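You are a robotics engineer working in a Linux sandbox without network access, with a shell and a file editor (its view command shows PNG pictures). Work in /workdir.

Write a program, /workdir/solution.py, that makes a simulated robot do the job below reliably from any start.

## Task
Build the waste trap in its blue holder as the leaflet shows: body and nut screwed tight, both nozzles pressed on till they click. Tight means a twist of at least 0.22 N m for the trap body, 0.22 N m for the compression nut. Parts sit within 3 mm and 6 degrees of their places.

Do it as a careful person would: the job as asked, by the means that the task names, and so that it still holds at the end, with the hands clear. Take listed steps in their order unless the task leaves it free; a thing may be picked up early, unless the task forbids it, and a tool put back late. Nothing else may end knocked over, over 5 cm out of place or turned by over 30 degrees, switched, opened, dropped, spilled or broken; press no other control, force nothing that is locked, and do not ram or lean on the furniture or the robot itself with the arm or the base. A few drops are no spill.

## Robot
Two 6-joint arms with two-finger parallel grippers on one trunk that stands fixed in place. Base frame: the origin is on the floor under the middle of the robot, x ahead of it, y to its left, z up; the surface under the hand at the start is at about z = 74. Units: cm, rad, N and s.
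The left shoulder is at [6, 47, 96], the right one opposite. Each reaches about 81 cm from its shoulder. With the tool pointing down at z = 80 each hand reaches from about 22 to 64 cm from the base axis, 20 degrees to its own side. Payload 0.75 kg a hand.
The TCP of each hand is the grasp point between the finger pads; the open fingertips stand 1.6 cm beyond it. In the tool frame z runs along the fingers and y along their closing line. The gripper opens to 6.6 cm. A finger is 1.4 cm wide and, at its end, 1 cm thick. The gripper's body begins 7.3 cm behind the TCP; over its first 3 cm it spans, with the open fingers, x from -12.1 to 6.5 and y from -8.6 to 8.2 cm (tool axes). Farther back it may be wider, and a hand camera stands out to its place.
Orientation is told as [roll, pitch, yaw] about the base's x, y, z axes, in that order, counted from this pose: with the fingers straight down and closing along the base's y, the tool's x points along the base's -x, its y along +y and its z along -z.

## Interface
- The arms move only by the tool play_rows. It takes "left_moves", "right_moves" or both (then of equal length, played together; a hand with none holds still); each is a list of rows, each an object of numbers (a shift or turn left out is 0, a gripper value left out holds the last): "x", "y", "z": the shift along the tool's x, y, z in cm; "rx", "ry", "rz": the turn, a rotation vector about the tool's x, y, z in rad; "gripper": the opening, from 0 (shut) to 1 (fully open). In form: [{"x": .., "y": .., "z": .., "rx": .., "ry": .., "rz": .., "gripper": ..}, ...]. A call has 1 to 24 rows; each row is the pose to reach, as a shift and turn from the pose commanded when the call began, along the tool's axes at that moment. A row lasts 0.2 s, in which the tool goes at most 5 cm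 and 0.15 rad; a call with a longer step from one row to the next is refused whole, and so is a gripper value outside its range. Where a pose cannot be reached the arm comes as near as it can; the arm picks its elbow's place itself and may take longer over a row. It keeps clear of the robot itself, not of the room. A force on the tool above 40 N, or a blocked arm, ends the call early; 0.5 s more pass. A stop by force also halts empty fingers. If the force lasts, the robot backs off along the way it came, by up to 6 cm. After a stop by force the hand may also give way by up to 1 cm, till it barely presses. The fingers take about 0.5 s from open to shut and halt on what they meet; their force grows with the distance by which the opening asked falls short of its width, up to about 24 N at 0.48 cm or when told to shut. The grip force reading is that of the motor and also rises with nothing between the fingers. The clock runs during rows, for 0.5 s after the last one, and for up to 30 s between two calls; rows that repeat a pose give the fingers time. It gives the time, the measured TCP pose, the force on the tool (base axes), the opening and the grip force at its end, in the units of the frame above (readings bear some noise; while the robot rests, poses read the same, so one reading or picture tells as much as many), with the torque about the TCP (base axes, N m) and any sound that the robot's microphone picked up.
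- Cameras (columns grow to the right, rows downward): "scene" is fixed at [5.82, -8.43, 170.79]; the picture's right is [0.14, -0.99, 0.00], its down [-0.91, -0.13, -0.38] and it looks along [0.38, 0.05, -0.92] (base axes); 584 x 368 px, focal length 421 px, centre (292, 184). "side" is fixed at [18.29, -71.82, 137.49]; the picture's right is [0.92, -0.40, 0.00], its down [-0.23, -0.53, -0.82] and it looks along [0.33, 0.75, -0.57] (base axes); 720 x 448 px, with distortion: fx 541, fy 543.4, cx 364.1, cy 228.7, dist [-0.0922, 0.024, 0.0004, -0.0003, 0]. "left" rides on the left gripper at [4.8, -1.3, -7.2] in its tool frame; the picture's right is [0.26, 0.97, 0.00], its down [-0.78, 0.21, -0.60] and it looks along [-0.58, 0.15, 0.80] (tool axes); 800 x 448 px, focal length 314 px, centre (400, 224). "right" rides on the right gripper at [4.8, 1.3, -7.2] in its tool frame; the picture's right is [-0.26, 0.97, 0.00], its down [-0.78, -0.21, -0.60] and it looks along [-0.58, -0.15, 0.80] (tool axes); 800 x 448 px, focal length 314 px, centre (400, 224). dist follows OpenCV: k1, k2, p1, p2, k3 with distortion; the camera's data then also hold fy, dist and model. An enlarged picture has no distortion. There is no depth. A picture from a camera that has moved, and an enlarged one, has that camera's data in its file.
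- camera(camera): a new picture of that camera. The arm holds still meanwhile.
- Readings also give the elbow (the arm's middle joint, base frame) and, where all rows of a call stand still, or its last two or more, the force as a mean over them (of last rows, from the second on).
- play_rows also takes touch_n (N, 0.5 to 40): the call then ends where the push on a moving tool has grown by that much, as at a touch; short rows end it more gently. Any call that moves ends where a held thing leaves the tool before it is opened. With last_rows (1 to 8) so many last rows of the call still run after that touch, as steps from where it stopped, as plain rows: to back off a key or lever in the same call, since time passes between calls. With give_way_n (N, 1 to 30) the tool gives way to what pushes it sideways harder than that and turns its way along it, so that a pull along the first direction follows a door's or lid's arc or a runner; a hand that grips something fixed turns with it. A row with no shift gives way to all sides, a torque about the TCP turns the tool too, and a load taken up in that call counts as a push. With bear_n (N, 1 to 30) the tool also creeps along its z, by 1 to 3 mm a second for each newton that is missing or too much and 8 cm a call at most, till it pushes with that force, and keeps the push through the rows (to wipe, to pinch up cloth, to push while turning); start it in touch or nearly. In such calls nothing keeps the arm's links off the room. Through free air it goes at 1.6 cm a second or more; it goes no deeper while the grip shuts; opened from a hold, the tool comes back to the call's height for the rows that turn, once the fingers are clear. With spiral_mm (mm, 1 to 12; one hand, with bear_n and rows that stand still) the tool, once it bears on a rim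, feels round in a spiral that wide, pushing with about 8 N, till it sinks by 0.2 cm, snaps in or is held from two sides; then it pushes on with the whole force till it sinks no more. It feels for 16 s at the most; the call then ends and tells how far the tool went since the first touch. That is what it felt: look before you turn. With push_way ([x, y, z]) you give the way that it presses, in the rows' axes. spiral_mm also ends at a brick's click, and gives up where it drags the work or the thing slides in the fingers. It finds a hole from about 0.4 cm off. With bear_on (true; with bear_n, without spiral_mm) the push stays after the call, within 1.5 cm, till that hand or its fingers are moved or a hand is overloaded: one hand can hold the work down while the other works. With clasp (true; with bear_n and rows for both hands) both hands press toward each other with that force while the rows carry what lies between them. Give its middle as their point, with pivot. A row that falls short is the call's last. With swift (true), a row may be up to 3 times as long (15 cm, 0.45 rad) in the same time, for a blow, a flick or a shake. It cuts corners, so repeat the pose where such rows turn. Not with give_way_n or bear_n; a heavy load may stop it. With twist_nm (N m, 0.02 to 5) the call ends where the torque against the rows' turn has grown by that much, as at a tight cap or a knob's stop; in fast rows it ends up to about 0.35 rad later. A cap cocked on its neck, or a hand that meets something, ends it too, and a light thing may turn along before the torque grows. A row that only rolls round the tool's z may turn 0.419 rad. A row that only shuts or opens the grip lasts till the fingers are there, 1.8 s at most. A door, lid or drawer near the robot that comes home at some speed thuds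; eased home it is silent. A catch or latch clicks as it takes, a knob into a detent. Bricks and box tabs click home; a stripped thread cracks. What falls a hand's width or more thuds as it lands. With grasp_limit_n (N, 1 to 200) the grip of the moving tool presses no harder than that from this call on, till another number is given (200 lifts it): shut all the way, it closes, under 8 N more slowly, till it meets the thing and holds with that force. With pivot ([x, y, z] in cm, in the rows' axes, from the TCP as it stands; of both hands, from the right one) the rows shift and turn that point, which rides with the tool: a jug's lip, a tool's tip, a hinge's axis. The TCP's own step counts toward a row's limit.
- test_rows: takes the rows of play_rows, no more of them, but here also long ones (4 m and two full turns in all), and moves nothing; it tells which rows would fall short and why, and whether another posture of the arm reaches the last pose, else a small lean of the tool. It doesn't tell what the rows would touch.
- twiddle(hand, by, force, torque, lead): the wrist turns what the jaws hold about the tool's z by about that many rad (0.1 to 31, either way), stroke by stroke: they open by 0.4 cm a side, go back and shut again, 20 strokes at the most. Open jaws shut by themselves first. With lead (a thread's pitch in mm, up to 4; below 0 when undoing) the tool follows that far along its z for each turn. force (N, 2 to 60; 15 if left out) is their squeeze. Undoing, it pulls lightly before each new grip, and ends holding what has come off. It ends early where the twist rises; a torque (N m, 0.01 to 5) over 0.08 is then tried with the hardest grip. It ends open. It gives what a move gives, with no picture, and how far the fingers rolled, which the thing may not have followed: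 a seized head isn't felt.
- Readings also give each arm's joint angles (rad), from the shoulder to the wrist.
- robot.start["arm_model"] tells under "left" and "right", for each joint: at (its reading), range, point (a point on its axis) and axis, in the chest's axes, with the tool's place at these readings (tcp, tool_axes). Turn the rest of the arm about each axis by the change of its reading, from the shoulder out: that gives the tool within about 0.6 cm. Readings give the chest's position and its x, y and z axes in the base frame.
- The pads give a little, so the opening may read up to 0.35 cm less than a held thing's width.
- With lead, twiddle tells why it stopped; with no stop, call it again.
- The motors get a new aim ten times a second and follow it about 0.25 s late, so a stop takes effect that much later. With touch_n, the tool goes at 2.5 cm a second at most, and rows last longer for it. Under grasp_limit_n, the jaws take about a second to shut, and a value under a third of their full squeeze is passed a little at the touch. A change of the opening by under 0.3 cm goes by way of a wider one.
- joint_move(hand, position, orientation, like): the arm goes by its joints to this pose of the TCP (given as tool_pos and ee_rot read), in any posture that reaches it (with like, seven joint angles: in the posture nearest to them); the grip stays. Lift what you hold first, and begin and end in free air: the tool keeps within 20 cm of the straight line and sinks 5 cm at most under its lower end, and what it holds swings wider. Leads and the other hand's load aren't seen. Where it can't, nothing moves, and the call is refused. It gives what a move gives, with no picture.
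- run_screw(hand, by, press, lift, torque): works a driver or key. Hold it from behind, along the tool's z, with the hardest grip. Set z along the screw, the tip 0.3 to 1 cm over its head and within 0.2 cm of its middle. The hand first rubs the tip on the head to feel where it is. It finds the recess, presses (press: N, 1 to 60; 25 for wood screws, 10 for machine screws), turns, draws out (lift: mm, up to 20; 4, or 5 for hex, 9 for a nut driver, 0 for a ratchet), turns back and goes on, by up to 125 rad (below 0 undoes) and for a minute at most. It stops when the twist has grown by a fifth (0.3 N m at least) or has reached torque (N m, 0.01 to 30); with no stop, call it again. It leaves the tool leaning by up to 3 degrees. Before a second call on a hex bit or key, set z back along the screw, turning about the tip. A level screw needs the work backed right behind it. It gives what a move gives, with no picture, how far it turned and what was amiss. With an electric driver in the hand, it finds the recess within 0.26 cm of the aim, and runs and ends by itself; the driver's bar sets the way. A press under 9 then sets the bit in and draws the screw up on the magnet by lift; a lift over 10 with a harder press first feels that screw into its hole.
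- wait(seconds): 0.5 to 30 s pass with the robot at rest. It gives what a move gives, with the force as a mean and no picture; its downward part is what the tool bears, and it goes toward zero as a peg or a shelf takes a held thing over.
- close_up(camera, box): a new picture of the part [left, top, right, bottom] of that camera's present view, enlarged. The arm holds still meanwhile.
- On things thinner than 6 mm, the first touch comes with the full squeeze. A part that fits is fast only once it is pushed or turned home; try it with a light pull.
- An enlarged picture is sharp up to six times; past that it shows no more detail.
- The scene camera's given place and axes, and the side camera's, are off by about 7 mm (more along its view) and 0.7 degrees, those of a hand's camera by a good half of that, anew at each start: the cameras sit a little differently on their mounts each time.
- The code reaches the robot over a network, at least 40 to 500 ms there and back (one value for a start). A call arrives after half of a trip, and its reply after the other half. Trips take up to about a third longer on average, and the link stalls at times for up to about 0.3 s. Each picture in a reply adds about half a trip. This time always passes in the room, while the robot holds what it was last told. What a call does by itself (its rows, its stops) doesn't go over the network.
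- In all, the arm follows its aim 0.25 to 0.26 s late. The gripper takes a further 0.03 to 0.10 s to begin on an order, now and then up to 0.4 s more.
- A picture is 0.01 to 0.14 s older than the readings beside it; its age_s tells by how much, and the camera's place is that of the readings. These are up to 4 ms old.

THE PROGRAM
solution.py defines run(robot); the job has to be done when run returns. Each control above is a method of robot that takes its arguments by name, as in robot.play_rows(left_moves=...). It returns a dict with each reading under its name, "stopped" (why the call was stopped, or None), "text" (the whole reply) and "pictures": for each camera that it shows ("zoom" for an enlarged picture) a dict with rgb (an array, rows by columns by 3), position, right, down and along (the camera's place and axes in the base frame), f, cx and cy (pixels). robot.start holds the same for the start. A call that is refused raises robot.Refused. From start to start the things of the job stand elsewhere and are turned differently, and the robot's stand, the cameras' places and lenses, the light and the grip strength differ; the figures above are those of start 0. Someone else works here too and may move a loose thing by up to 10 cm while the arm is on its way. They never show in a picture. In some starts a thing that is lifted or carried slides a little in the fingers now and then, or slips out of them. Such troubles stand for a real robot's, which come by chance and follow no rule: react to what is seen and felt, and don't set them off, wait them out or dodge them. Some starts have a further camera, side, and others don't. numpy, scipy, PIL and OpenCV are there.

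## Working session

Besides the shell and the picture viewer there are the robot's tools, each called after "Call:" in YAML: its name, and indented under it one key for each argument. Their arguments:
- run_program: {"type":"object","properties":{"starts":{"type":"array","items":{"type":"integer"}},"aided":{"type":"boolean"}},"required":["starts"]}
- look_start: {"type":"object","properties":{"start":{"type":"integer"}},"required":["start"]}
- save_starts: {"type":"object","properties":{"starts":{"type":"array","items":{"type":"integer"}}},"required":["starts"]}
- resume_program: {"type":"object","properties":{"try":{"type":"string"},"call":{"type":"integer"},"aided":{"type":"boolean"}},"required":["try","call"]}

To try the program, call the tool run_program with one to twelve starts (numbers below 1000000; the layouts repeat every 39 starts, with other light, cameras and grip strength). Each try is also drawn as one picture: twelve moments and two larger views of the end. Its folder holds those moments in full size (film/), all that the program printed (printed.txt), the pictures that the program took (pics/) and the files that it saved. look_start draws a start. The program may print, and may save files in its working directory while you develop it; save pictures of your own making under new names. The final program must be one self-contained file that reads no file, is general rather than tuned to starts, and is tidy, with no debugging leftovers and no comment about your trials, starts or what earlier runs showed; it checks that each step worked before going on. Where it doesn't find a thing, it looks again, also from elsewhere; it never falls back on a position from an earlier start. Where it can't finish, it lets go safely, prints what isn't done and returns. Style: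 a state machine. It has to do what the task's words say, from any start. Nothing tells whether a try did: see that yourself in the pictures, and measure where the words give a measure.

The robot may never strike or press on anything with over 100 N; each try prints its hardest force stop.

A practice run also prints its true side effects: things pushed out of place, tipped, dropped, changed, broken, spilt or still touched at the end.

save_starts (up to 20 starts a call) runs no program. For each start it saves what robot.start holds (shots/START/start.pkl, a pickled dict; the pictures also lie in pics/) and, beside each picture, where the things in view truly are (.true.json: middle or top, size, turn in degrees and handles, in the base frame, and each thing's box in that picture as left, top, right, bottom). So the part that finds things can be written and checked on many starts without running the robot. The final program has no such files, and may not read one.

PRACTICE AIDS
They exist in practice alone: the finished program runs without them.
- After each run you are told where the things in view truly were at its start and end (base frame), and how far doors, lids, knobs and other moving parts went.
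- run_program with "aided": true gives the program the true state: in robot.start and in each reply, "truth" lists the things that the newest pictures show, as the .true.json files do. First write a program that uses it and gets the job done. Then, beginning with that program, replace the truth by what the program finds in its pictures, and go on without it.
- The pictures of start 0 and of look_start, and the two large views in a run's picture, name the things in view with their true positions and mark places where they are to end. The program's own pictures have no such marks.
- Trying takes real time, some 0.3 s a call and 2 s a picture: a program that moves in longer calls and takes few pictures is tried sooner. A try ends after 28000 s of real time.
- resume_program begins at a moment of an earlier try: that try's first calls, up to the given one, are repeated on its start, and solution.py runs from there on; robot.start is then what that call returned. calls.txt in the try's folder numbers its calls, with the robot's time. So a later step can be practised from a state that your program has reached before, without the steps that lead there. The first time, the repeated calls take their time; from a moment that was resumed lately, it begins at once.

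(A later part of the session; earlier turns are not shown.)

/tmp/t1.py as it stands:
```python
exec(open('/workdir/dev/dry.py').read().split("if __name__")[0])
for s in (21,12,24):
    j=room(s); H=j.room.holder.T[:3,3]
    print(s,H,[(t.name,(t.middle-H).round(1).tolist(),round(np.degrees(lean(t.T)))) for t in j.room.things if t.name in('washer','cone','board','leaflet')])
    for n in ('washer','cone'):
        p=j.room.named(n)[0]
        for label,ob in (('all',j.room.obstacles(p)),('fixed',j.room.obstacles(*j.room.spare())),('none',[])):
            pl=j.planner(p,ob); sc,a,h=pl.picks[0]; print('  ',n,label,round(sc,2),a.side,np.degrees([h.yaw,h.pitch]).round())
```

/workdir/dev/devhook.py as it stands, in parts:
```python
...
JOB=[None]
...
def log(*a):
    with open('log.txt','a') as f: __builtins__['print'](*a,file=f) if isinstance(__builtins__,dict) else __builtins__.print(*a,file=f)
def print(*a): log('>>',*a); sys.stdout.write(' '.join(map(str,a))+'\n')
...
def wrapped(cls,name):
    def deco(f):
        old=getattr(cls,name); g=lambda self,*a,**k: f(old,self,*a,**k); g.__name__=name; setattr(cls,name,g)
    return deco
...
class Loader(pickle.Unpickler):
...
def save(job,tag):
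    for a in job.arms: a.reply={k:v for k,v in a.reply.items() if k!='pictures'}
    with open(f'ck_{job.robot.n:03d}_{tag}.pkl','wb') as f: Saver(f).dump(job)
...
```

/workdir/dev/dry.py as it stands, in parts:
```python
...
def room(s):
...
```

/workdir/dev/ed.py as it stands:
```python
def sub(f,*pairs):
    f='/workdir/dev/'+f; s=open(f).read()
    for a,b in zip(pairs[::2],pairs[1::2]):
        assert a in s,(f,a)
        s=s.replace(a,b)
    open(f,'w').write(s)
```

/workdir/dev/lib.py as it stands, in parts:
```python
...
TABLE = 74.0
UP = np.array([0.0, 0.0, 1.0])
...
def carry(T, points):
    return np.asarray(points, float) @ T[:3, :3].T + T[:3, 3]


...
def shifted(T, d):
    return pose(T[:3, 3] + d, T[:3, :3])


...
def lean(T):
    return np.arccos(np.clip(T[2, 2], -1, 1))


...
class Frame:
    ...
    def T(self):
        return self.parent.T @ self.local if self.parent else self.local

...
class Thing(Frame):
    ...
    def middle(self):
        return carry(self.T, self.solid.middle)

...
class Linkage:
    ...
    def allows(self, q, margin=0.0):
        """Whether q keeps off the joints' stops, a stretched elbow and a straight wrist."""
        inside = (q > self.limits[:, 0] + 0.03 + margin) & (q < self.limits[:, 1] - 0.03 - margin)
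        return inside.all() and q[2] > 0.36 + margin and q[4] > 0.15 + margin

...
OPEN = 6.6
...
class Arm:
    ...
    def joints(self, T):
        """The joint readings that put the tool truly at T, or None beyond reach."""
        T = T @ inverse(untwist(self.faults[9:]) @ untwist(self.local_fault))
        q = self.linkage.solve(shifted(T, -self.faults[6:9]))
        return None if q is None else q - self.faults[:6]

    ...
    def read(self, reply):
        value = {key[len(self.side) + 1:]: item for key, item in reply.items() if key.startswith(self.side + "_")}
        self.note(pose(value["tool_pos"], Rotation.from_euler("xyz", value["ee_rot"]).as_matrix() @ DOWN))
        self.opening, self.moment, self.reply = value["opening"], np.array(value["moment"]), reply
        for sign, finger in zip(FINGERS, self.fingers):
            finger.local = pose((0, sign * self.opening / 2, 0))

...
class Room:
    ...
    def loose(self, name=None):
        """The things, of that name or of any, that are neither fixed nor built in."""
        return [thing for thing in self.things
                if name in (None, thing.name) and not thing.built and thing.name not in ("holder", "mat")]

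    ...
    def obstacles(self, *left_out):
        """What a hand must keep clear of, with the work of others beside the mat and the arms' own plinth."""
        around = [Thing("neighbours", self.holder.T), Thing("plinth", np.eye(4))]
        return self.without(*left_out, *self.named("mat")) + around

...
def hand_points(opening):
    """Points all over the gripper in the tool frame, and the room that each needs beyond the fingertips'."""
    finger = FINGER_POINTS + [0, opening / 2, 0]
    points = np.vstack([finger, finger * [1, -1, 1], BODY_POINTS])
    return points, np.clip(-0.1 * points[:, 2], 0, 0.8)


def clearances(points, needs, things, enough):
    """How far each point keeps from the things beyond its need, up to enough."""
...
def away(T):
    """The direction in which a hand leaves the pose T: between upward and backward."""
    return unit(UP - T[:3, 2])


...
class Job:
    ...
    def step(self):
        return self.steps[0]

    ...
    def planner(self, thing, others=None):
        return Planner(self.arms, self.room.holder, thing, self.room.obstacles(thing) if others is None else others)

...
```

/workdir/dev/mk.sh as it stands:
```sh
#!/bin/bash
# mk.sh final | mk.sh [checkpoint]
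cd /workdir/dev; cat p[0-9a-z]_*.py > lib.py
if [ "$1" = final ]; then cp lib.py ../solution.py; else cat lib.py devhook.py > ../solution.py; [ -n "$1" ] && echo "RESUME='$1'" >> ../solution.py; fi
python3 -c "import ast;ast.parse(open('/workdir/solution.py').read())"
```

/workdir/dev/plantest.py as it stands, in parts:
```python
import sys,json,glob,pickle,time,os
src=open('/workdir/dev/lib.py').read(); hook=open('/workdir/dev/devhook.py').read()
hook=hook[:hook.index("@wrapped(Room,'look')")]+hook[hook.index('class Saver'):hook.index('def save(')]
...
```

View /tmp/m.png

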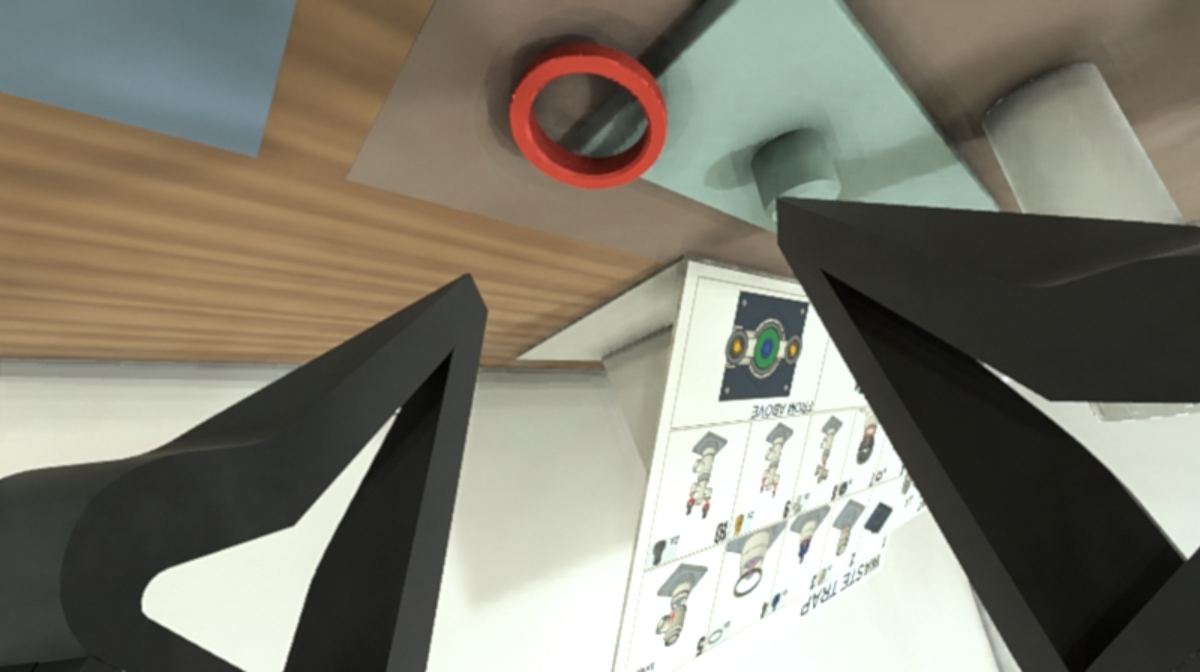

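```bash
cd /workdir/dev; cat replay.py; cat dry.py; cat t1.py; cat devhook.py
```

```text
import sys,json,glob,pickle,time; sys.path.insert(0,'/workdir/dev')
from lib import *
np.set_printoptions(precision=2,suppress=True,linewidth=200)
def picture(g):
    p=json.load(open(g[:-3]+'json')); p['rgb']=cv2.imread(g)[:,:,::-1].copy(); return p
class Fake:
    def __init__(s,d):
        s.files=[f for f in sorted(glob.glob(f'/workdir/runs/{d}/pics/*.png')) if not f.rsplit('/',1)[1].startswith('000')]
        n=int(d.split('start')[1]); s.start=pickle.load(open(f'/workdir/shots/{n}/start.pkl','rb'))
    def next(s):
        f=s.files.pop(0); return {'pictures':{f.rsplit('_',1)[1][:-4]:picture(f)}}
    def camera(s,camera): return s.next()
    def close_up(s,**k): return s.next()
def draw(view,room,spacing=5.0):
    im=np.clip(view.rgb[:,:,::-1],0,255).astype(np.uint8).copy()
    for t in room:
        for p in Outline(view,t,room,spacing).pixels:
            q=p.round().astype(int); im[q[1],q[0]]=(0,255,255) if hasattr(t,'name') else (255,0,255)
    return im
def surveyed(d):
    r=Fake(d); job=Job(r); room=job.room; v=room.overview(); room.revise(v)
    for arm,f in zip(job.arms,r.files): arm.note(camera_pose(picture(f))@inverse(arm.mount))
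    return job,v
_reg=Room.register
def reg(self,arm,view,shown):
    t=time.time(); m=_reg(self,arm,view,shown); print(f'  register {m:.2f} {time.time()-t:.1f}s',end=' '); return m
Room.register=reg
if __name__=='__main__':
    ims=[]
    for d in sys.argv[1:]:
        job,v=surveyed(d); room=job.room; views=room.calibrate(v)
        for arm,v in zip(job.arms,views[1:]):
            print(d,arm.side,arm.gains,arm.faults[3:6],np.array([agreement(v,t,room.in_sight()) for t in room.things]).round(1)); ims.append(draw(v,room.in_sight()))
    cv2.imwrite('/tmp/m.png',np.vstack([np.hstack(ims[i:i+2]) for i in range(0,len(ims),2)]))
# dry run of planner and routes: dry.py MODE rooms...   MODE: plain | moved | fallen[:name]
import sys; ARGS=sys.argv[1:]; sys.argv=sys.argv[:1]
exec(open('/workdir/dev/plantest.py').read().split("def load(")[0])
def room(s):
    r=type('R',(),{})(); r.start=pickle.load(open(f'/workdir/shots/{s}/start.pkl','rb')); j=Job(r)
    L=pickle.load(open(f'/workdir/dev/rooms/{s}.pkl','rb')); H=L[0][1]
    if not any(n=='board' for n,_ in L): L.append(('board',pose(H[:3,3]+(17,0,0))))
    j.room.things=[Thing(n,T) for n,T in L]; j.room.holder=j.room.things[0]
    for t in j.room.things:
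        if t.name=='leaflet' and abs(t.T[0,3]-H[0,3]-31)<.01: t.local=shifted(t.T,(-3,0,0))
        if t.name=='valve' and lean(t.T)>2.5: t.local=resting('valve',t.middle,np.eye(3))
        if t.name=='pipe' and t.T[2,3]>76 and lean(t.T)<.2: t.local=shifted(t.T,UP*(74.78-t.T[2,3]))
    for a in j.arms: put(a,a.home); a.opening=OPEN
    B=j.room.named('board')[0]; j.hidden={}
    if s in(13,16,17,19,24):
        t=j.room.named('seal')[0]; t.local=dropped('seal',t.T,j.room.things)
        t=j.room.named('cone')[0]; t.local=dropped('cone',t.T,j.room.things)
    for n,c,tilt in {21:[('washer',(63.1,-4.5,75),24)],12:[('cone',(64.6,9.4,75),18)],9:[('washer',(52.9,4.3,75),24)],1:[('cone',(57.6,7.1,75.1),22)],6:[('cone',(63.3,15.9,75),19)],14:[('cone',(65.6,-11,75),19)],19:[('washer',(47.8,-5.1,74.8),13)]}.get(s,[]):
        t=j.room.named(n)[0]; l=carry(inverse(B.T),c); d=B.T[:3,0]*np.sign(l[0]) if abs(l[1])<18 else B.T[:3,1]*np.sign(l[1])
        if s==19: d=unit((c-H[:3,3])*[1,1,0])
        R=swing(UP,UP+np.tan(np.radians(tilt))*d); j.hidden[t]=dropped(n,pose(c-R@t.solid.middle,R)); t.local=resting(n,np.array(c),np.eye(3))
        t.local=dropped(n,t.T,j.room.things)
    return j
def put(arm,q): arm.q=q; arm.tool.local=arm.true(q)
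def go(j,arm,T):
    for o in j.arms:
        if o is not arm and np.abs(o.q-o.home).max()>.1:
            if route(o,o.home,j.room.obstacles()) is None: return '!HOME'
            put(o,o.home)
    q=arm.joints(T)
    if q is None or not arm.linkage.allows(q): return '!REACH'
    r=route(arm,q,j.room.obstacles(arm.held)); put(arm,q)
    return '!ROUTE' if r is None else ''
def free_spot(j,p,R,near,dice,radius):
    for _ in range(200):
        pt=near+np.r_[dice.uniform(-radius,radius,2),0]; T=dropped(p.name,resting(p.name,pt,R),j.room.things)
        rel=pt-j.room.holder.T[:3,3]
        if -11<rel[0]<13 and abs(rel[1])<28 and gap(Thing(p.name,T),j.room.obstacles(p))>.3: return T
    return p.T
def through(j,mode,seed=0):
    out=''; dice=np.random.default_rng(seed); hit=set(); only=mode.partition(':')[2]
    while j.steps:
        t0=time.time(); n=len(j.steps)
        if only and j.step.name!=only:
            p=j.room.loose(j.step.name)[0]; p.local=j.place(j.step.seat,-np.pi/2); p.hang(j.base); p.built=True; j.steps.pop(0); continue
        if mode!='plain' and n not in hit:
            hit.add(n); p=j.room.loose(j.step.name)[0]; p.sure=True
            if mode.startswith('moved'): p.local=free_spot(j,p,p.T[:3,:3],p.middle,dice,8)
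            else:
                opts=[R for R,h in attitudes(p.name) if h>0]; R=opts[dice.integers(len(opts))] if opts else np.eye(3)
                p.local=free_spot(j,p,R,p.middle+(j.room.holder.T[:3,3]-p.middle)*dice.uniform(0,.8),dice,5)
                out+=f' <{p.name[:3]} {np.degrees(lean(p.T)):.0f} at {(p.middle-j.room.holder.T[:3,3])[:2].round().astype(int).tolist()}>'.replace(', ',',')
        try: j.plan()
        except Trouble as e: out+=f' !!{j.step.name}'; p=j.room.loose(j.step.name)[0]; p.local=j.place(j.step.seat,-np.pi/2); p.hang(j.base); p.built=True; j.steps.pop(0); j.detours=0; continue
        w=j.way; a=w.arm; p=w.thing; p.sure=True
        if p in j.hidden and mode=='plain': p.local=j.hidden.pop(p); out+=' (lean)'; continue
        out+=f" {p.name[:3]}{('>' if lean(w.goal)<.6 else '~') if w.detour else ''}{a.side[0]}{np.degrees(w.hold.pitch):.0f}"+(f'({w.score:.1f})' if w.score<-1.5 else '')+(f'[{time.time()-t0:.0f}s]' if time.time()-t0>8 else '')
        T=p.T@w.hold.T; a.opening=OPEN if ease(a,shifted(T,5*away(T)),OPEN,j.room.obstacles(p),0*UP)>=-1 else w.hold.wide
        out+=go(j,a,shifted(T,5*away(T))); put(a,a.joints(T)); p.hang(a.tool); a.held=p; a.opening=w.hold.width; put(a,a.joints(shifted(T,2.5*UP)))
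        out+=go(j,a,shifted(w.goal,3*UP)@inverse(p.local) if w.detour else j.aim(j.step.entry+2)).lower()
        T=w.goal@w.hold.T; p.hang(None); a.held=None; a.opening=OPEN
        if w.detour: p.local=settled(p.name,w.goal); j.detours+=1
        else: p.local=j.place(j.step.seat,-np.pi/2 if p.name=='body' else heading(w.goal)); p.hang(j.base); p.built=True; j.steps.pop(0); j.detours=0
        put(a,a.joints(T)); path=a.line(shifted(T,(j.over_tips(T)+2.5)*away(T)),.7); put(a,path[-1])
    return out
if __name__=='__main__':
    for s in map(int,ARGS[1:]):
        for mode in ARGS[0].split(','): print(s,through(room(s%39),mode,s),flush=True)
exec(open('/workdir/dev/dry.py').read().split("if __name__")[0])
j=room(21)
while j.steps:
    if j.step.name=='nozzle':
        j.plan(); w=j.way; T=w.goal@w.hold.T; pipe=j.room.named('pipe')[0]
        for deeper in (0,.45,.8):
            print([round(clearances(carry(shifted(T,-deeper*UP),hand_points(o)[0]),0*hand_points(o)[1],[pipe],2).min(),2) for o in (2.0,2.88)],end=' ')
        print(w.arm.side,round(w.score,2),'pitch',w.hold.pitch,'heading',np.degrees(heading(T@pose(R=DOWN))),w.thing.middle)
        p=w.thing
    else: p=j.room.loose(j.step.name)[0]
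    p.local=j.place(j.step.seat,-np.pi/2); p.hang(j.base); p.built=True; j.steps.pop(0)


# ================================================================ DEV ONLY
import pickle, time, os, sys, traceback
NAME={'trap bottom':'bottom','crumb catcher':'catcher','large seal':'seal','cone washer':'cone','inlet pipe':'pipe','check valve':'valve','inlet washer':'washer','trap body':'body','compression nut':'nut','hose nozzle':'nozzle','parts board':'board'}
np.set_printoptions(precision=2,suppress=True,linewidth=200)
JOB=[None]
class Proxy:
    def __init__(s,robot): s.robot=robot; s.n=0; s.start=robot.start; s.Refused=robot.Refused; s.truth=robot.start.get('truth'); s.t=0
    def __getstate__(s): return dict(n=s.n,start=dict(s.start,pictures={k:dict(p,rgb=np.zeros(p['rgb'].shape[:2]+(0,))) for k,p in s.start['pictures'].items()}),truth=None,t=s.t)
    def __getattr__(s,k):
        if k.startswith('__') or k=='robot': raise AttributeError(k)
        def call(**kw):
            r=getattr(s.robot,k)(**kw); s.n+=1; s.t=r.get('time',s.t)
            if r.get('truth'): s.truth=r['truth']
            if k not in('camera','close_up'):
                lines=[l for l in r['text'].split('\n') if not l.startswith(('left','right','chest','time','stopped','stops so far'))]
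                if lines or r['stopped']: log(f'   ! [{s.n}] {(r["stopped"] or "").split("; the commanded")[0]} | '+' '.join(lines)[:300])
            return r
        return call
def log(*a):
    with open('log.txt','a') as f: __builtins__['print'](*a,file=f) if isinstance(__builtins__,dict) else __builtins__.print(*a,file=f)
def print(*a): log('>>',*a); sys.stdout.write(' '.join(map(str,a))+'\n')
def draw(view,room,tag,spacing=5.0):
    im=np.clip(view.rgb[:,:,::-1],0,255).astype(np.uint8).copy()
    for t in room:
        o=Outline(view,t,room,spacing)
        for p in o.pixels:
            q=p.round().astype(int); im[q[1],q[0]]=(0,255,255) if hasattr(t,'name') else (255,0,255)
    cv2.imwrite(f'v_{tag}.jpg',im,[cv2.IMWRITE_JPEG_QUALITY,90])
def tw(x): return f'{x[:3]} {np.degrees(x[3:]).round(1)}'
def wrapped(cls,name):
    def deco(f):
        old=getattr(cls,name); g=lambda self,*a,**k: f(old,self,*a,**k); g.__name__=name; setattr(cls,name,g)
    return deco
@wrapped(Arm,'read')
def _(old,self,reply):
    old(self,reply); self.force=np.array(reply.get(self.side+'_mean force',reply[self.side+'_force']))
@wrapped(Room,'look')
def _(old,self,arm,*a):
    f0,l0=arm.faults.copy(),arm.local_fault.copy(); before={t:t.local for t in self.things}
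    view=old(self,arm,*a); d=twist(inverse(arm.model(arm.q,f0)@untwist(l0))@arm.tool.T)
    draw(view,self.in_sight(),f'{self.robot.n:03d}')
    mv={t:twist(inverse(before[t])@t.local) for t in self.things}
    log(f'  . look {self.robot.n} {arm.side[0]} {tw(d)}', ' '.join(f'{t.name}{tw(m)}' for t,m in mv.items() if np.linalg.norm(m[:3])>.12 or np.linalg.norm(m[3:5])>.02))
    return view
@wrapped(Room,'pin')
def _(old,self,view,t):
    T=t.T; a=agreement(view,t,self.in_sight()); m=old(self,view,t)
    if m!=a: draw(view,self.in_sight(),f'{self.robot.n:03d}')
    log(f'  {"." if m==a and m>.3 else "?"} pin {t.name} {a:.2f}'+(f' -> {m:.2f} moved {t.T[:3,3]-T[:3,3]} lean {np.degrees(lean(T)):.0f}->{np.degrees(lean(t.T)):.0f}' if m!=a else ''))
    return m
@wrapped(Room,'search')
def _(old,self,view,name,*a):
    t=old(self,view,name,*a)
    if t is None or JOB[0].arm is not None or lean(t.T)>.2: log(f'  search {name}:',t and f'{t.middle} lean {np.degrees(lean(t.T)):.0f}')
    return t
@wrapped(Room,'revise')
def _(old,self,view):
    old(self,view); draw(view,self.things,f'{self.robot.n:03d}',4)
def where():
    j=JOB[0]; T=j.seating(j.part); a=j.arm
    return f'{T[:3,3]} lean {np.degrees(lean(T)):.1f} yaw {np.degrees(heading(j.part.T)):.0f} F {a.force.round()} op {a.opening}'
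def truth():
    j=JOB[0]
    if j.robot.truth: log('  . truth',' '.join(f"{NAME[u['name']]} {np.round(np.array(u['centre'][:2])-j.room.holder.T[:2,3],1)} {u['foot_top_z'][0]} t{u['tilt']} y{u['yaw']:.0f};" for u in j.robot.truth if u['name'] in NAME and np.linalg.norm(u['centre'][:2]-j.room.holder.T[:2,3])<6 and u['centre'][2]>76))
@wrapped(Arm,'play')
def _(old,self,path,*a,**k):
    r=old(self,path,*a,**k)
    if k.get('touching') and len(path)>1 and JOB[0].steps and 'twist_nm' not in k: log('  . touch',where())
    return r
@wrapped(Job,'grip')
def _(old,self,w):
    miss=carry(inverse(self.part.T)@self.arm.tool.T,PINCH)
    try: old(self,w)
    finally: log(f'  . grip {self.arm.opening} of {w}',miss)
@wrapped(Wrench,'wind')
def _(old,self,angle,rate,tw_):
    q=self.done; r=old(self,angle,rate,tw_); log(f'  . wind p{self.pitch} t{tw_} {angle:.2f} got {self.done-q:.2f} M {self.arm.torque:.2f} {self.arm.moment} q2 {self.arm.q[2]:.2f}',where()); return r
@wrapped(Wrench,'tighten')
def _(old,self):
    q=self.arm.q[5]; r=old(self); log(f'  tighten {r} by {abs(self.arm.q[5]-q):.3f} M {self.arm.torque:.2f}',where()); return r
def state(name):
    @wrapped(Job,name)
    def _(old,self):
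        log(f'{name} [{self.robot.n}] t={self.robot.t:.0f}', self.step.name if self.steps else '')
        if name in('choose','screw') and self.setbacks==0: save(self,name)
        t0=time.process_time(); step=self.steps and self.step; r=old(self)
        if name=='choose' and r==self.fetch:
            w=self.way; log(f'  plan {w.arm.side} score {w.score:.2f} pitch {np.degrees(w.hold.pitch):.0f} detour {w.detour} from {w.thing.middle} lean {np.degrees(lean(w.thing.T)):.0f} {w.thing.name} to {w.goal[:3,3]} lean {np.degrees(lean(w.goal)):.0f} cpu {time.process_time()-t0:.1f}')
        if name=='check':
            T=self.part.local; log(f'  seated {r==self.advance} {step.name} {T[:3,3]-[step.aside,0,0]} lean {np.degrees(lean(T)):.1f} yaw {np.degrees(heading(self.part.T)):.0f} (seat {step.seat})'); truth()
        if name in('hover','stuck'): log('  . after',where())
        return r
for _n in 'survey search choose fetch set_down hover insert stuck press release check screw recover finish'.split(): state(_n)
DROP=[]; STOP=None; ARMED=[False]; DICE=[None]
@wrapped(Job,'travel')
def _(old,self,arm,T=None):
    ARMED[0]=bool(arm.held and arm.held.name in DROP and T is not None)
    try: old(self,arm,T)
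    finally: ARMED[0]=False
@wrapped(Arm,'command')
def _(old,self,commands,opening=None,**o):
    if not(ARMED[0] and self.held): return old(self,commands,opening,**o)
    ARMED[0]=False; DROP.remove(self.held.name); k=min(int(DICE[0].uniform(.15,.75)*len(commands))+1,20); part=commands[:k+3]
    origin=inverse(self.linkage.tool(self.q+self.lead))
    rows=[dict(zip(("x","y","z","rx","ry","rz"),twist(origin@self.linkage.tool(q)).tolist())) for q in part]
    rows[k-1]['gripper']=min((self.held_width+1.2)/OPEN,1)
    self.read(self.robot.play_rows(**{self.side+'_moves':rows})); log('>> PROVOKED drop of',self.held.name,'at',(self.held.middle-JOB[0].room.holder.T[:3,3]).round(1))
    self.stay(0.0); self.opening=0; raise Trouble('provoked')
@wrapped(Job,'advance')
def _(old,self):
    r=old(self); return self.finish if STOP and not any(s.name==STOP for s in self.steps) else r
def truly(name):
    log('  ? truly',[(np.round(u['centre'],1).tolist(),u['tilt']) for u in JOB[0].robot.truth or () if NAME.get(u['name'])==name])
@wrapped(Room,'revise')
def _(old,self,view):
    old(self,view)
    if JOB[0].arm is not None and JOB[0].steps: truly(JOB[0].step.name)
@wrapped(Job,'sight')
def _(old,self,*a):
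    p=self.part; sure=p.sure; r=old(self,*a)
    if not r or (not sure and (p.name in self.room.tumbled or lean(p.T)>.6)):
        log('  ? sight',r,[(t.middle.round(1).tolist(),round(np.degrees(lean(t.T)))) for t in self.room.loose(p.name)]); truly(p.name)
    return r
class Saver(pickle.Pickler):
    def persistent_id(s,o):
        if isinstance(o,type) and globals().get(o.__name__) is o and o.__module__==__name__: return ('g',o.__name__)
        if isinstance(o,Solid):
            for k,v in list(SHAPES.items())+list(FINGERS.items()):
                if v is o: return ('s',k)
        if isinstance(o,Step):
            for k,v in enumerate(STEPS):
                if v is o: return ('t',k)
        if isinstance(o,View): return ('n',0)
class Loader(pickle.Unpickler):
    def persistent_load(s,p): return {'g':lambda k:globals()[k],'s':lambda k:{**SHAPES,**FINGERS}[k],'t':lambda k:STEPS[k],'n':lambda k:None}[p[0]](p[1])
def save(job,tag):
    for a in job.arms: a.reply={k:v for k,v in a.reply.items() if k!='pictures'}
    with open(f'ck_{job.robot.n:03d}_{tag}.pkl','wb') as f: Saver(f).dump(job)
def compare(job):
    for u in job.robot.truth or ():
        if u['name'] in NAME:
            ts=job.room.named(NAME[u['name']])
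            if not ts: log('  MISSING',u['name'],u['centre']); continue
            t=min(ts,key=lambda t:np.linalg.norm(t.middle-u['centre'])); e=t.middle-u['centre']; dl=np.degrees(lean(t.T))-u['tilt']
            log('  '+('BAD' if np.linalg.norm(e)>1.0 or abs(dl)>20 else '.'),t.name,e.round(1),f'lean {np.degrees(lean(t.T)):.0f} true {u["tilt"]}')
def surveyed(robot):
    job=JOB[0]=Job(Proxy(robot)); job.robot.truth=None; seen={}
    old=job.room.calibrate
    def cal(view):
        views=old(view); [draw(v,job.room.in_sight(),f'cal{i}') for i,v in enumerate(views)]; return views
    job.room.calibrate=cal
    job.survey(); del job.room.calibrate; job.robot.truth=robot.camera(camera='scene').get('truth'); compare(job); log('missing',job.room.missing()); save(job,'choose')
def run(robot):
    try:
        if RESUME=='survey': return surveyed(robot)
        if RESUME:
            job=Loader(open(RESUME,'rb')).load(); job.robot.robot=robot; job.robot.Refused=robot.Refused; first=RESUME.rsplit('_',1)[1][:-4]
        else: job,first=Job(Proxy(robot)),'survey'
        DICE[0]=np.random.default_rng(int(1e4*np.abs(job.robot.start['left_force']).sum()+1e3*np.abs(job.robot.start['pictures']['scene']['position']).sum()))
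        if CHOICE: DROP.extend(DICE[0].choice(CHOICE[1],CHOICE[0],replace=False).tolist()); log('drops',DROP)
        JOB[0]=job; job.run(getattr(job,first))
    except Exception: log(traceback.format_exc())
RESUME=None; CHOICE=None
```

```bash
cd /workdir; cat runs/040_start326/pics/219_right.json; ls runs/040_start326/pics | sed -n 60,110p | tr '\n' ' '; ls shots | tr '\n' ' '
```

```text
{"position": [57.57, -18.55, 84.28], "right": [-0.6878, 0.7181, 0.1058], "down": [0.2534, 0.101, 0.9621], "along": [0.6802, 0.6886, -0.2514], "f": 314.5, "cx": 400.0, "cy": 224.0, "age_s": 0.097}107_left.png 109_left.json 109_left.png 124_left.json 124_left.png 127_left.json 127_left.png 129_left.json 129_left.png 136_left.json 136_left.png 138_left.json 138_left.png 141_left.json 141_left.png 153_left.json 153_left.png 156_left.json 156_left.png 172_left.json 172_left.png 186_left.json 186_left.png 214_left.json 214_left.png 219_right.json 219_right.png 224_scene.json 224_scene.png 225_zoom.json 225_zoom.png 226_zoom.json 226_zoom.png 227_zoom.json 227_zoom.png 228_zoom.json 228_zoom.png 229_zoom.json 229_zoom.png 230_zoom.json 230_zoom.png 235_scene.json 235_scene.png 236_zoom.json 236_zoom.png 237_zoom.json 237_zoom.png 238_zoom.json 238_zoom.png 239_zoom.json 239_zoom.png 0 1 10 11 12 13 14 15 16 17 18 19 2 20 21 22 23 24 25 26 27 28 29 3 30 31 32 33 34 35 36 4 5 6 7 8 9 
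```

```bash
cd /workdir/dev; python3 - <<'E'
from ed import sub
sub('devhook.py', '''class Saver(pickle.Pickler):''', '''@wrapped(Job,'plan')
def _(old,self):
    try: old(self)
    except Trouble:
        save(self,'noway'); log('  ? noway',[(t.middle.round(1).tolist(),t.T[:3,2].round(2).tolist(),t.sure) for t in self.room.loose(self.step.name)]); raise
@wrapped(Job,'let_go')
def _(old,self,*a):
    t=self.robot.t; old(self,*a); log(f'  . opened {self.arm.opening} of {min(self.arm.held_width+.8,OPEN):.2f} grip {self.arm.reply.get(self.arm.side+"_grip_force")} F {self.arm.force.round()} dt {self.robot.t-t:.1f}')
class Saver(pickle.Pickler):''')
E
bash mk.sh
```

```text
(no output)
```

Call:
run_program:
  starts: [326,333]
  aided: true

```text
start 326: the program ran to its end; ended at 503 s after 279 calls; force stops 0; side effects: none; picture: runs/042_start326/film.png
truly, at the start (base frame, cm): trap bottom middle [51.1, -5.0, 76.8], turned -46.0 degrees; crumb catcher middle [61.5, 42.4, 76.5], turned 79.0 degrees; large seal middle [63.3, 23.7, 75.8], turned -90.0 degrees; cone washer middle [65.6, -11.0, 75.0], turned 36.0 degrees; inlet pipe middle [57.1, 3.5, 79.7], turned 6.0 degrees; check valve middle [36.6, 17.0, 75.4], turned 41.0 degrees; check valve middle [37.7, 13.2, 75.4], turned 122.0 degrees; inlet washer middle [41.9, 28.2, 74.6], turned -160.0 degrees; trap body middle [52.4, 35.9, 77.9], turned 104.0 degrees; compression nut middle [40.4, -11.9, 75.1], turned -79.0 degrees; hose nozzle middle [55.3, -15.7, 76.2], turned 14.0 degrees; hose nozzle middle [37.0, 3.1, 76.2], turned 145.0 degrees; cloth rail middle [44.9, -27.7, 74.7], turned -90.0 degrees; white jet middle [38.7, 44.4, 74.6], turned -90.0 degrees; parts board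 middle [63.3, 8.7, 75.5], turned -90.0 degrees
truly, at the end (base frame, cm): trap bottom middle [46.5, 11.0, 78.0], turned 28.0 degrees; crumb catcher middle [46.4, 11.0, 79.8], turned 29.0 degrees; large seal middle [46.4, 11.0, 79.5], turned -123.0 degrees; cone washer middle [65.6, -11.0, 75.0], turned 36.0 degrees; inlet pipe middle [57.1, 3.5, 79.7], turned 6.0 degrees; check valve middle [36.6, 17.0, 75.4], turned 41.0 degrees; check valve middle [37.7, 13.2, 75.4], turned 122.0 degrees; inlet washer middle [41.9, 28.2, 74.6], turned -160.0 degrees; trap body middle [46.5, 9.4, 83.6], turned -90.0 degrees; compression nut middle [40.4, -11.9, 75.1], turned -79.0 degrees; hose nozzle middle [55.3, -15.7, 76.2], turned 14.0 degrees; hose nozzle middle [37.0, 3.1, 76.2], turned 145.0 degrees; white jet middle [38.7, 44.4, 74.6], turned -90.0 degrees; white jet middle [38.7, 49.1, 74.6], turned -90.0 degrees; orange jet middle [38.7, 53.8, 74.8], turned -90.0 degrees; orange jet middle [38.7, 58.5, 74.8], turned -90.0 degrees
Setback: there is no way to grip the cone
Setback: there is no way to grip the cone
Setback: there is no way to grip the cone
Setback: there is no way to grip the cone
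Setback: there is no way to grip the cone
Setback: there is no way to grip the cone
Setback: there is no way to grip the cone
Setback: there is no way to grip the cone
Setback: there is no way to grip the cone
Setback: there is no way to grip the cone
Not done: cone, nut, pipe, valve, valve, nozzle, nozzle, washer

start 333: the program ran to its end; ended at 680 s after 135 calls; force stops 0; side effects: tp bowl on the floor; picture: runs/042_start333/film.png
truly, at the start (base frame, cm): trap bottom middle [32.4, 3.4, 76.8], turned -13.0 degrees; crumb catcher middle [48.1, 9.1, 76.5], turned -108.0 degrees; large seal middle [58.5, 11.0, 75.8], turned -90.0 degrees; cone washer middle [33.1, 11.9, 74.4], turned -113.0 degrees; inlet pipe middle [51.7, -4.4, 79.7], turned -95.0 degrees; check valve middle [67.4, -18.5, 75.4], turned -13.0 degrees; check valve middle [31.9, -11.6, 75.4], turned -167.0 degrees; inlet washer middle [63.1, -4.5, 75.0], turned -174.0 degrees; trap body middle [46.4, 21.6, 77.9], turned 79.0 degrees; compression nut middle [37.6, -19.7, 75.1], turned 5.0 degrees; hose nozzle middle [45.3, -22.8, 76.2], turned -61.0 degrees; hose nozzle middle [66.0, -24.8, 76.2], turned 39.0 degrees; cloth rail middle [39.9, -42.7, 74.7], turned -90.0 degrees; parts board middle [58.5, -4.0, 75.5], turned -90.0 degrees; white jet middle [33.7, 29.4, 74.6], turned -90.0 degrees; hub nut middle [40.0, 30.0, 74.9], turned -90.0 degrees
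truly, at the end (base frame, cm): trap bottom middle [18.8, -76.2, 2.8], turned -9.0 degrees; crumb catcher middle [48.1, 9.1, 76.5], turned -108.0 degrees; large seal middle [58.5, 11.0, 75.8], turned -90.0 degrees; cone washer middle [33.1, 11.9, 74.4], turned -113.0 degrees; inlet pipe middle [51.7, -4.4, 79.7], turned -95.0 degrees; check valve middle [67.4, -18.5, 75.4], turned -13.0 degrees; check valve middle [31.9, -11.6, 75.4], turned -167.0 degrees; inlet washer middle [63.1, -4.5, 75.0], turned -174.0 degrees; trap body middle [46.4, 21.6, 77.9], turned 79.0 degrees; compression nut middle [37.6, -19.7, 75.1], turned 5.0 degrees; hose nozzle middle [45.3, -22.8, 76.2], turned -61.0 degrees; hose nozzle middle [66.0, -24.8, 76.2], turned 39.0 degrees; orange jet middle [33.7, 43.5, 74.8], turned -90.0 degrees; orange jet middle [33.7, 38.8, 74.8], turned -90.0 degrees; white jet middle [33.7, 34.1, 74.6], turned -90.0 degrees; drain valve middle [40.0, 42.0, 75.1], turned -90.0 degrees
Setback: the bottom has left the fingers
Setback: there is no way to grip the bottom
Setback: there is no way to grip the bottom
Setback: there is no way to grip the bottom
Setback: there is no way to grip the bottom
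Setback: there is no way to grip the bottom
Setback: there is no way to grip the bottom
Setback: there is no way to grip the bottom
Setback: there is no way to grip the bottom
Setback: there is no way to grip the bottom
Not done: bottom, catcher, seal, body, cone, nut, pipe, valve, valve, nozzle, nozzle, washer
```

```bash
cd /workdir; cat runs/042_start333/log.txt | cut -c1-220 | head -40; echo ....; grep -n -A14 -m1 'choose.*cone' runs/042_start326/log.txt | cut -c1-220; ls runs/042_start326/*.pkl
```

```text
survey [0] t=0 bottom
choose [11] t=26 bottom
  . look 14 l [-0.17  0.16  0.1 ] [-0.1  0.1  0.2] 
  plan right score -0.00 pitch 11 detour False from [32.68  2.76 76.77] lean 0 bottom to [41.81 -4.63 75.2 ] lean 0 cpu 4.7
fetch [14] t=42 bottom
  . look 17 r [0.42 0.27 0.17] [-0.1  0.2 -0. ] 
  . pin bottom 0.56
  . look 19 r [0.01 0.   0.01] [-0.  0.  0.] 
  . pin bottom 0.55
  . grip 5.47 of 5.64 [-0.05 -0.05  3.3 ]
  . look 25 r [-0.  0. -0.] [ 0.1 -0.   0. ] 
  . pin bottom 0.50
hover [25] t=74 bottom
   ! [26] stopped in row 10 (right hand): the held thing left the tool | 
>> Setback: the bottom has left the fingers
recover [26] t=80 bottom
   ! [27]  | heard: thud
search [29] t=85 bottom
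  search bottom: None
  ? truly [([18.8, -76.2, 2.8], 90)]
  . look 37 l [ 0.06 -0.06 -0.07] [ 0.1 -0.1 -0. ] 
  search bottom: None
  . look 39 l [-0.14  0.23  0.12] [ 0.   0.  -0.1] 
  search bottom: None
  . look 42 r [-0.04 -0.05  0.01] [-0.1  0.  -0.1] 
  search bottom: [71.46  9.65 76.83] lean 93
choose [42] t=196 bottom
  . look 45 l [0.49 0.11 0.1 ] [-0.1  0.2 -0.2] bottom[0.3  0.02 0.29] [ 1.4 -2.7 -0.1]
  ? pin bottom 0.09 -> 0.19 moved [ 0.78 -0.18  0.17] lean 96->101
  ? sight False []
  ? truly [([18.8, -76.2, 2.8], 90)]
choose [45] t=234 bottom
search [45] t=234 bottom
  search bottom: None
  ? truly [([18.8, -76.2, 2.8], 90)]
  . look 53 l [ 0.01 -0.04 -0.06] [ 0.1 -0.1  0.2] 
  search bottom: None
  . look 55 l [-0.13  0.07 -0.04] [-0.1 -0.1  0. ] 
  search bottom: None
  . look 58 r [-0.01 -0.01  0.01] [-0.1  0.  -0. ] 
....
144:choose [172] t=380 cone
145-  plan right score -1.55 pitch 38 detour False from [ 65.34 -10.84  75.22] lean 0 cone to [46.41 11.47 87.25] lean 0 cpu 2.6
146-fetch [172] t=380 cone
147-  . look 176 r [-0.09  0.08 -0.05] [-0.2 -0.2 -0.1] cone[-0.22 -0.11 -0.  ] [1.9 0.7 0. ]
148-  ? pin cone 0.19 -> 0.63 moved [ 0.27  0.47 -0.4 ] lean 2->18
149-choose [176] t=401 cone
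150-  ? noway [([65.4, -10.6, 74.8], [0.03, -0.31, 0.95], True)]
151->> Setback: there is no way to grip the cone
152-recover [176] t=401 cone
153-search [179] t=408 cone
154-  ? truly [([65.6, -11.0, 75.0], 19)]
155-choose [187] t=413 cone
156-  ? noway [([65.4, -10.6, 74.8], [0.03, -0.31, 0.95], True)]
157->> Setback: there is no way to grip the cone
158-recover [187] t=413 cone
runs/042_start326/ck_013_choose.pkl
runs/042_start326/ck_043_choose.pkl
runs/042_start326/ck_072_choose.pkl
runs/042_start326/ck_102_choose.pkl
runs/042_start326/ck_126_screw.pkl
runs/042_start326/ck_172_choose.pkl
runs/042_start326/ck_176_noway.pkl
runs/042_start326/ck_187_noway.pkl
runs/042_start326/ck_198_noway.pkl
runs/042_start326/ck_209_noway.pkl
runs/042_start326/ck_220_noway.pkl
runs/042_start326/ck_231_noway.pkl
runs/042_start326/ck_242_noway.pkl
runs/042_start326/ck_253_noway.pkl
runs/042_start326/ck_264_noway.pkl
runs/042_start326/ck_275_noway.pkl
```

View /workdir/runs/042_start333/film.png

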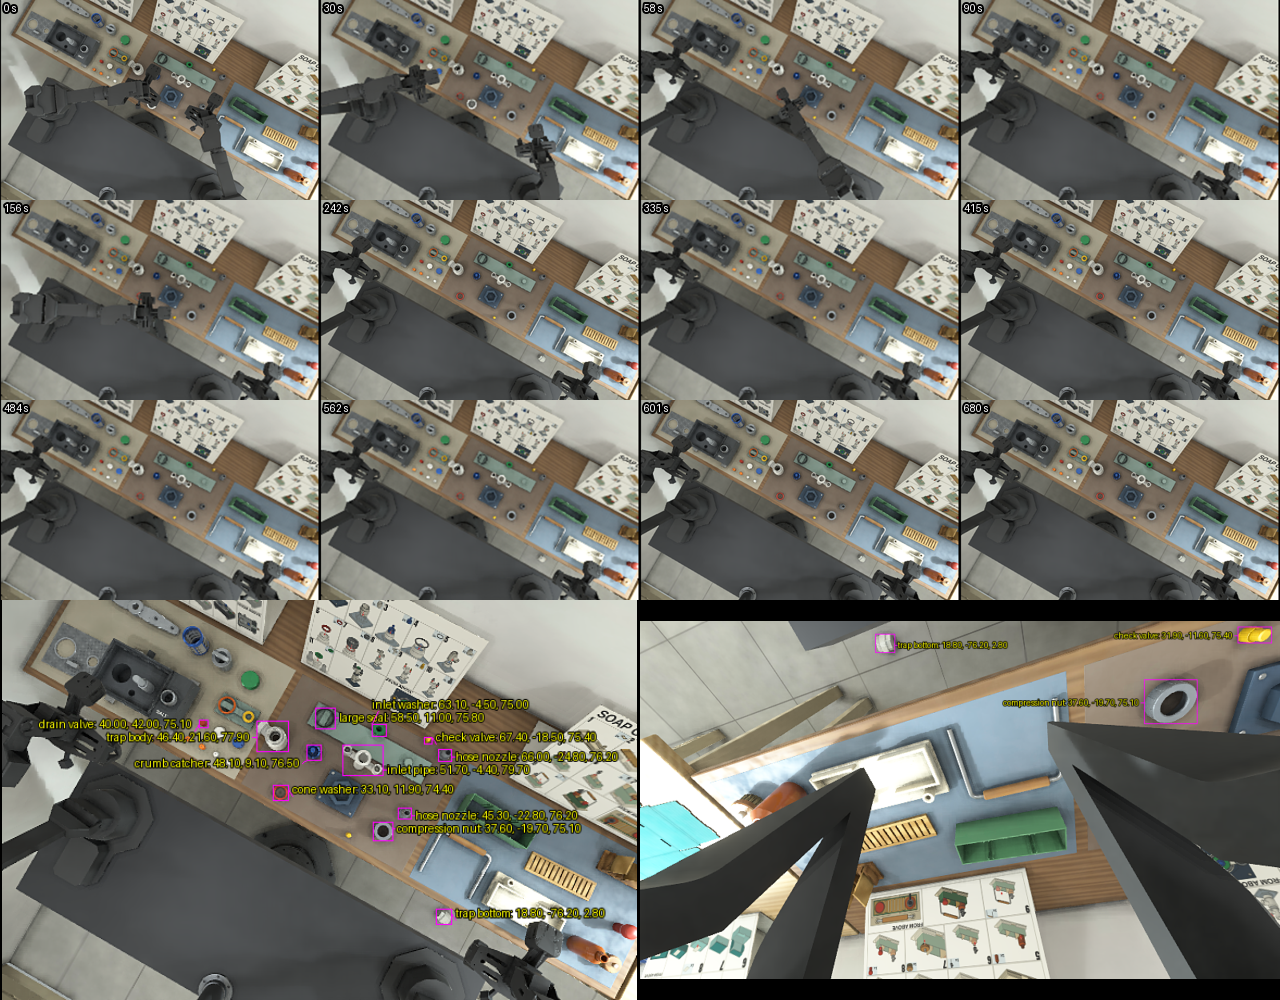

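```bash
cd /workdir/dev; cat > ck.py <<'E'
import sys,time
src=open('/workdir/dev/lib.py').read()+open('/workdir/dev/devhook.py').read().replace("open('log.txt','a')","open('/tmp/log.txt','a')").replace("open(f'ck_","open(f'/tmp/ck_")
exec(src)
import builtins; print=builtins.print
def load(f):
    j=Loader(open('/workdir/runs/'+f,'rb')).load(); JOB[0]=j; return j
E
cat > t2.py <<'E'
exec(open('/workdir/dev/ck.py').read())
j=load('042_start326/ck_187_noway.pkl')
c=j.room.loose('cone')[0]; print(c.T, j.room.holder.T[:3,3])
for t in j.room.things: print(t.name,t.middle,np.degrees(lean(t.T)).round())
for a in j.arms: print(a.side,a.linkage.shoulder,a.faults,len(a.shunned))
p=j.planner(c)
for s,a,h in p.picks[:12]: print(round(s,2),a.side,np.degrees([h.yaw,h.pitch]).round(),h.wide,h.cost)
others=j.room.obstacles(c)
def why(arm,hold):
    T=c.T@hold.T; points,needs=hand_points(hold.wide); points=carry(T,points)
    over=(points[:,2]-needs).min()-TABLE
    qs=[arm.joints(shifted(T,s)) for s in (0,5*away(T),2.5*UP)]
    rise=5*away(T)
    sw=np.vstack([points,points+.4*rise,points+rise]); nn=np.r_[needs,needs,needs]
    return f'T22 {T[2,2]:.2f} T21 {T[2,1]:.2f} over {over:.2f} reach',[q is not None and arm.linkage.allows(q,.04) for q in qs], qs[0] is not None and qs[0].round(2), {t.name:round(clearances(sw,nn,[t],.6).min(),2) for t in others if clearances(sw,nn,[t],.6).min()<.6}
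for s,a,h in p.picks[:6]: print(why(a,h))
E
python3 t2.py
```

```text
[[  1.     0.     0.03  65.39]
 [  0.     0.95  -0.31 -10.48]
 [ -0.03   0.31   0.95  74.36]
 [  0.     0.     0.     1.  ]] [46.39 11.5  74.  ]
holder [46.39 11.5  75.41] 0.0
mat [51.39 11.46 73.25] 0.0
board [63.25  9.   75.41] 0.0
leaflet [77.39 22.23 87.11] 0.0
pipe [56.99  3.88 79.67] 0.0
body [46.39  9.94 83.54] 0.0
bottom [46.38 11.48 77.95] 0.0
nut [ 40.12 -11.4   75.03] 0.0
nozzle [ 54.94 -15.31  76.18] 0.0
nozzle [36.84  3.64 76.2 ] 0.0
catcher [46.36 11.43 79.74] 0.0
seal [46.33 11.52 79.48] 0.0
cone [ 65.4  -10.62  74.79] 18.0
washer [41.89 28.74 74.59] 0.0
valve [37.59 13.75 75.4 ] 0.0
valve [36.49 17.61 75.4 ] 0.0
left [ 5.99 46.99 96.  ] [ 0.03  0.01 -0.01 -0.08 -0.02 -0.   -0.48  0.1   0.04  0.05  0.06 -0.13  0.    0.   -0.  ] 0
right [  5.99 -47.01  96.  ] [-0.01  0.01 -0.    0.03  0.03  0.04  0.26  0.49  0.13  0.01 -0.1  -0.1   0.    0.    0.  ] 2
-inf left [  0. -11.] 5.890000000000001 0.30000000000000004
-inf right [  0. -11.] 5.890000000000001 0.30000000000000004
-inf left [0. 0.] 5.890000000000001 0.1
-inf right [0. 0.] 5.890000000000001 0.1
-inf left [0. 6.] 5.890000000000001 0.0
-inf right [0. 6.] 5.890000000000001 0.0
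-inf left [ 0. 11.] 5.890000000000001 0.1
-inf right [ 0. 11.] 5.890000000000001 0.1
-inf left [ 0. 20.] 5.890000000000001 0.24999999999999997
-inf right [ 0. 20.] 5.890000000000001 0.24999999999999997
-inf left [ 0. 29.] 5.890000000000001 0.4
-inf right [ 0. 29.] 5.890000000000001 0.4
('T22 -0.93 T21 0.31 over -0.62 reach', [False, False, False], False, {})
('T22 -0.93 T21 0.31 over -0.62 reach', [False, False, False], False, {})
('T22 -0.95 T21 0.31 over -0.61 reach', [False, False, False], False, {})
('T22 -0.95 T21 0.31 over -0.61 reach', [False, False, False], False, {})
('T22 -0.95 T21 0.31 over -0.57 reach', [False, False, False], False, {})
('T22 -0.95 T21 0.31 over -0.57 reach', [False, False, False], False, {})
```

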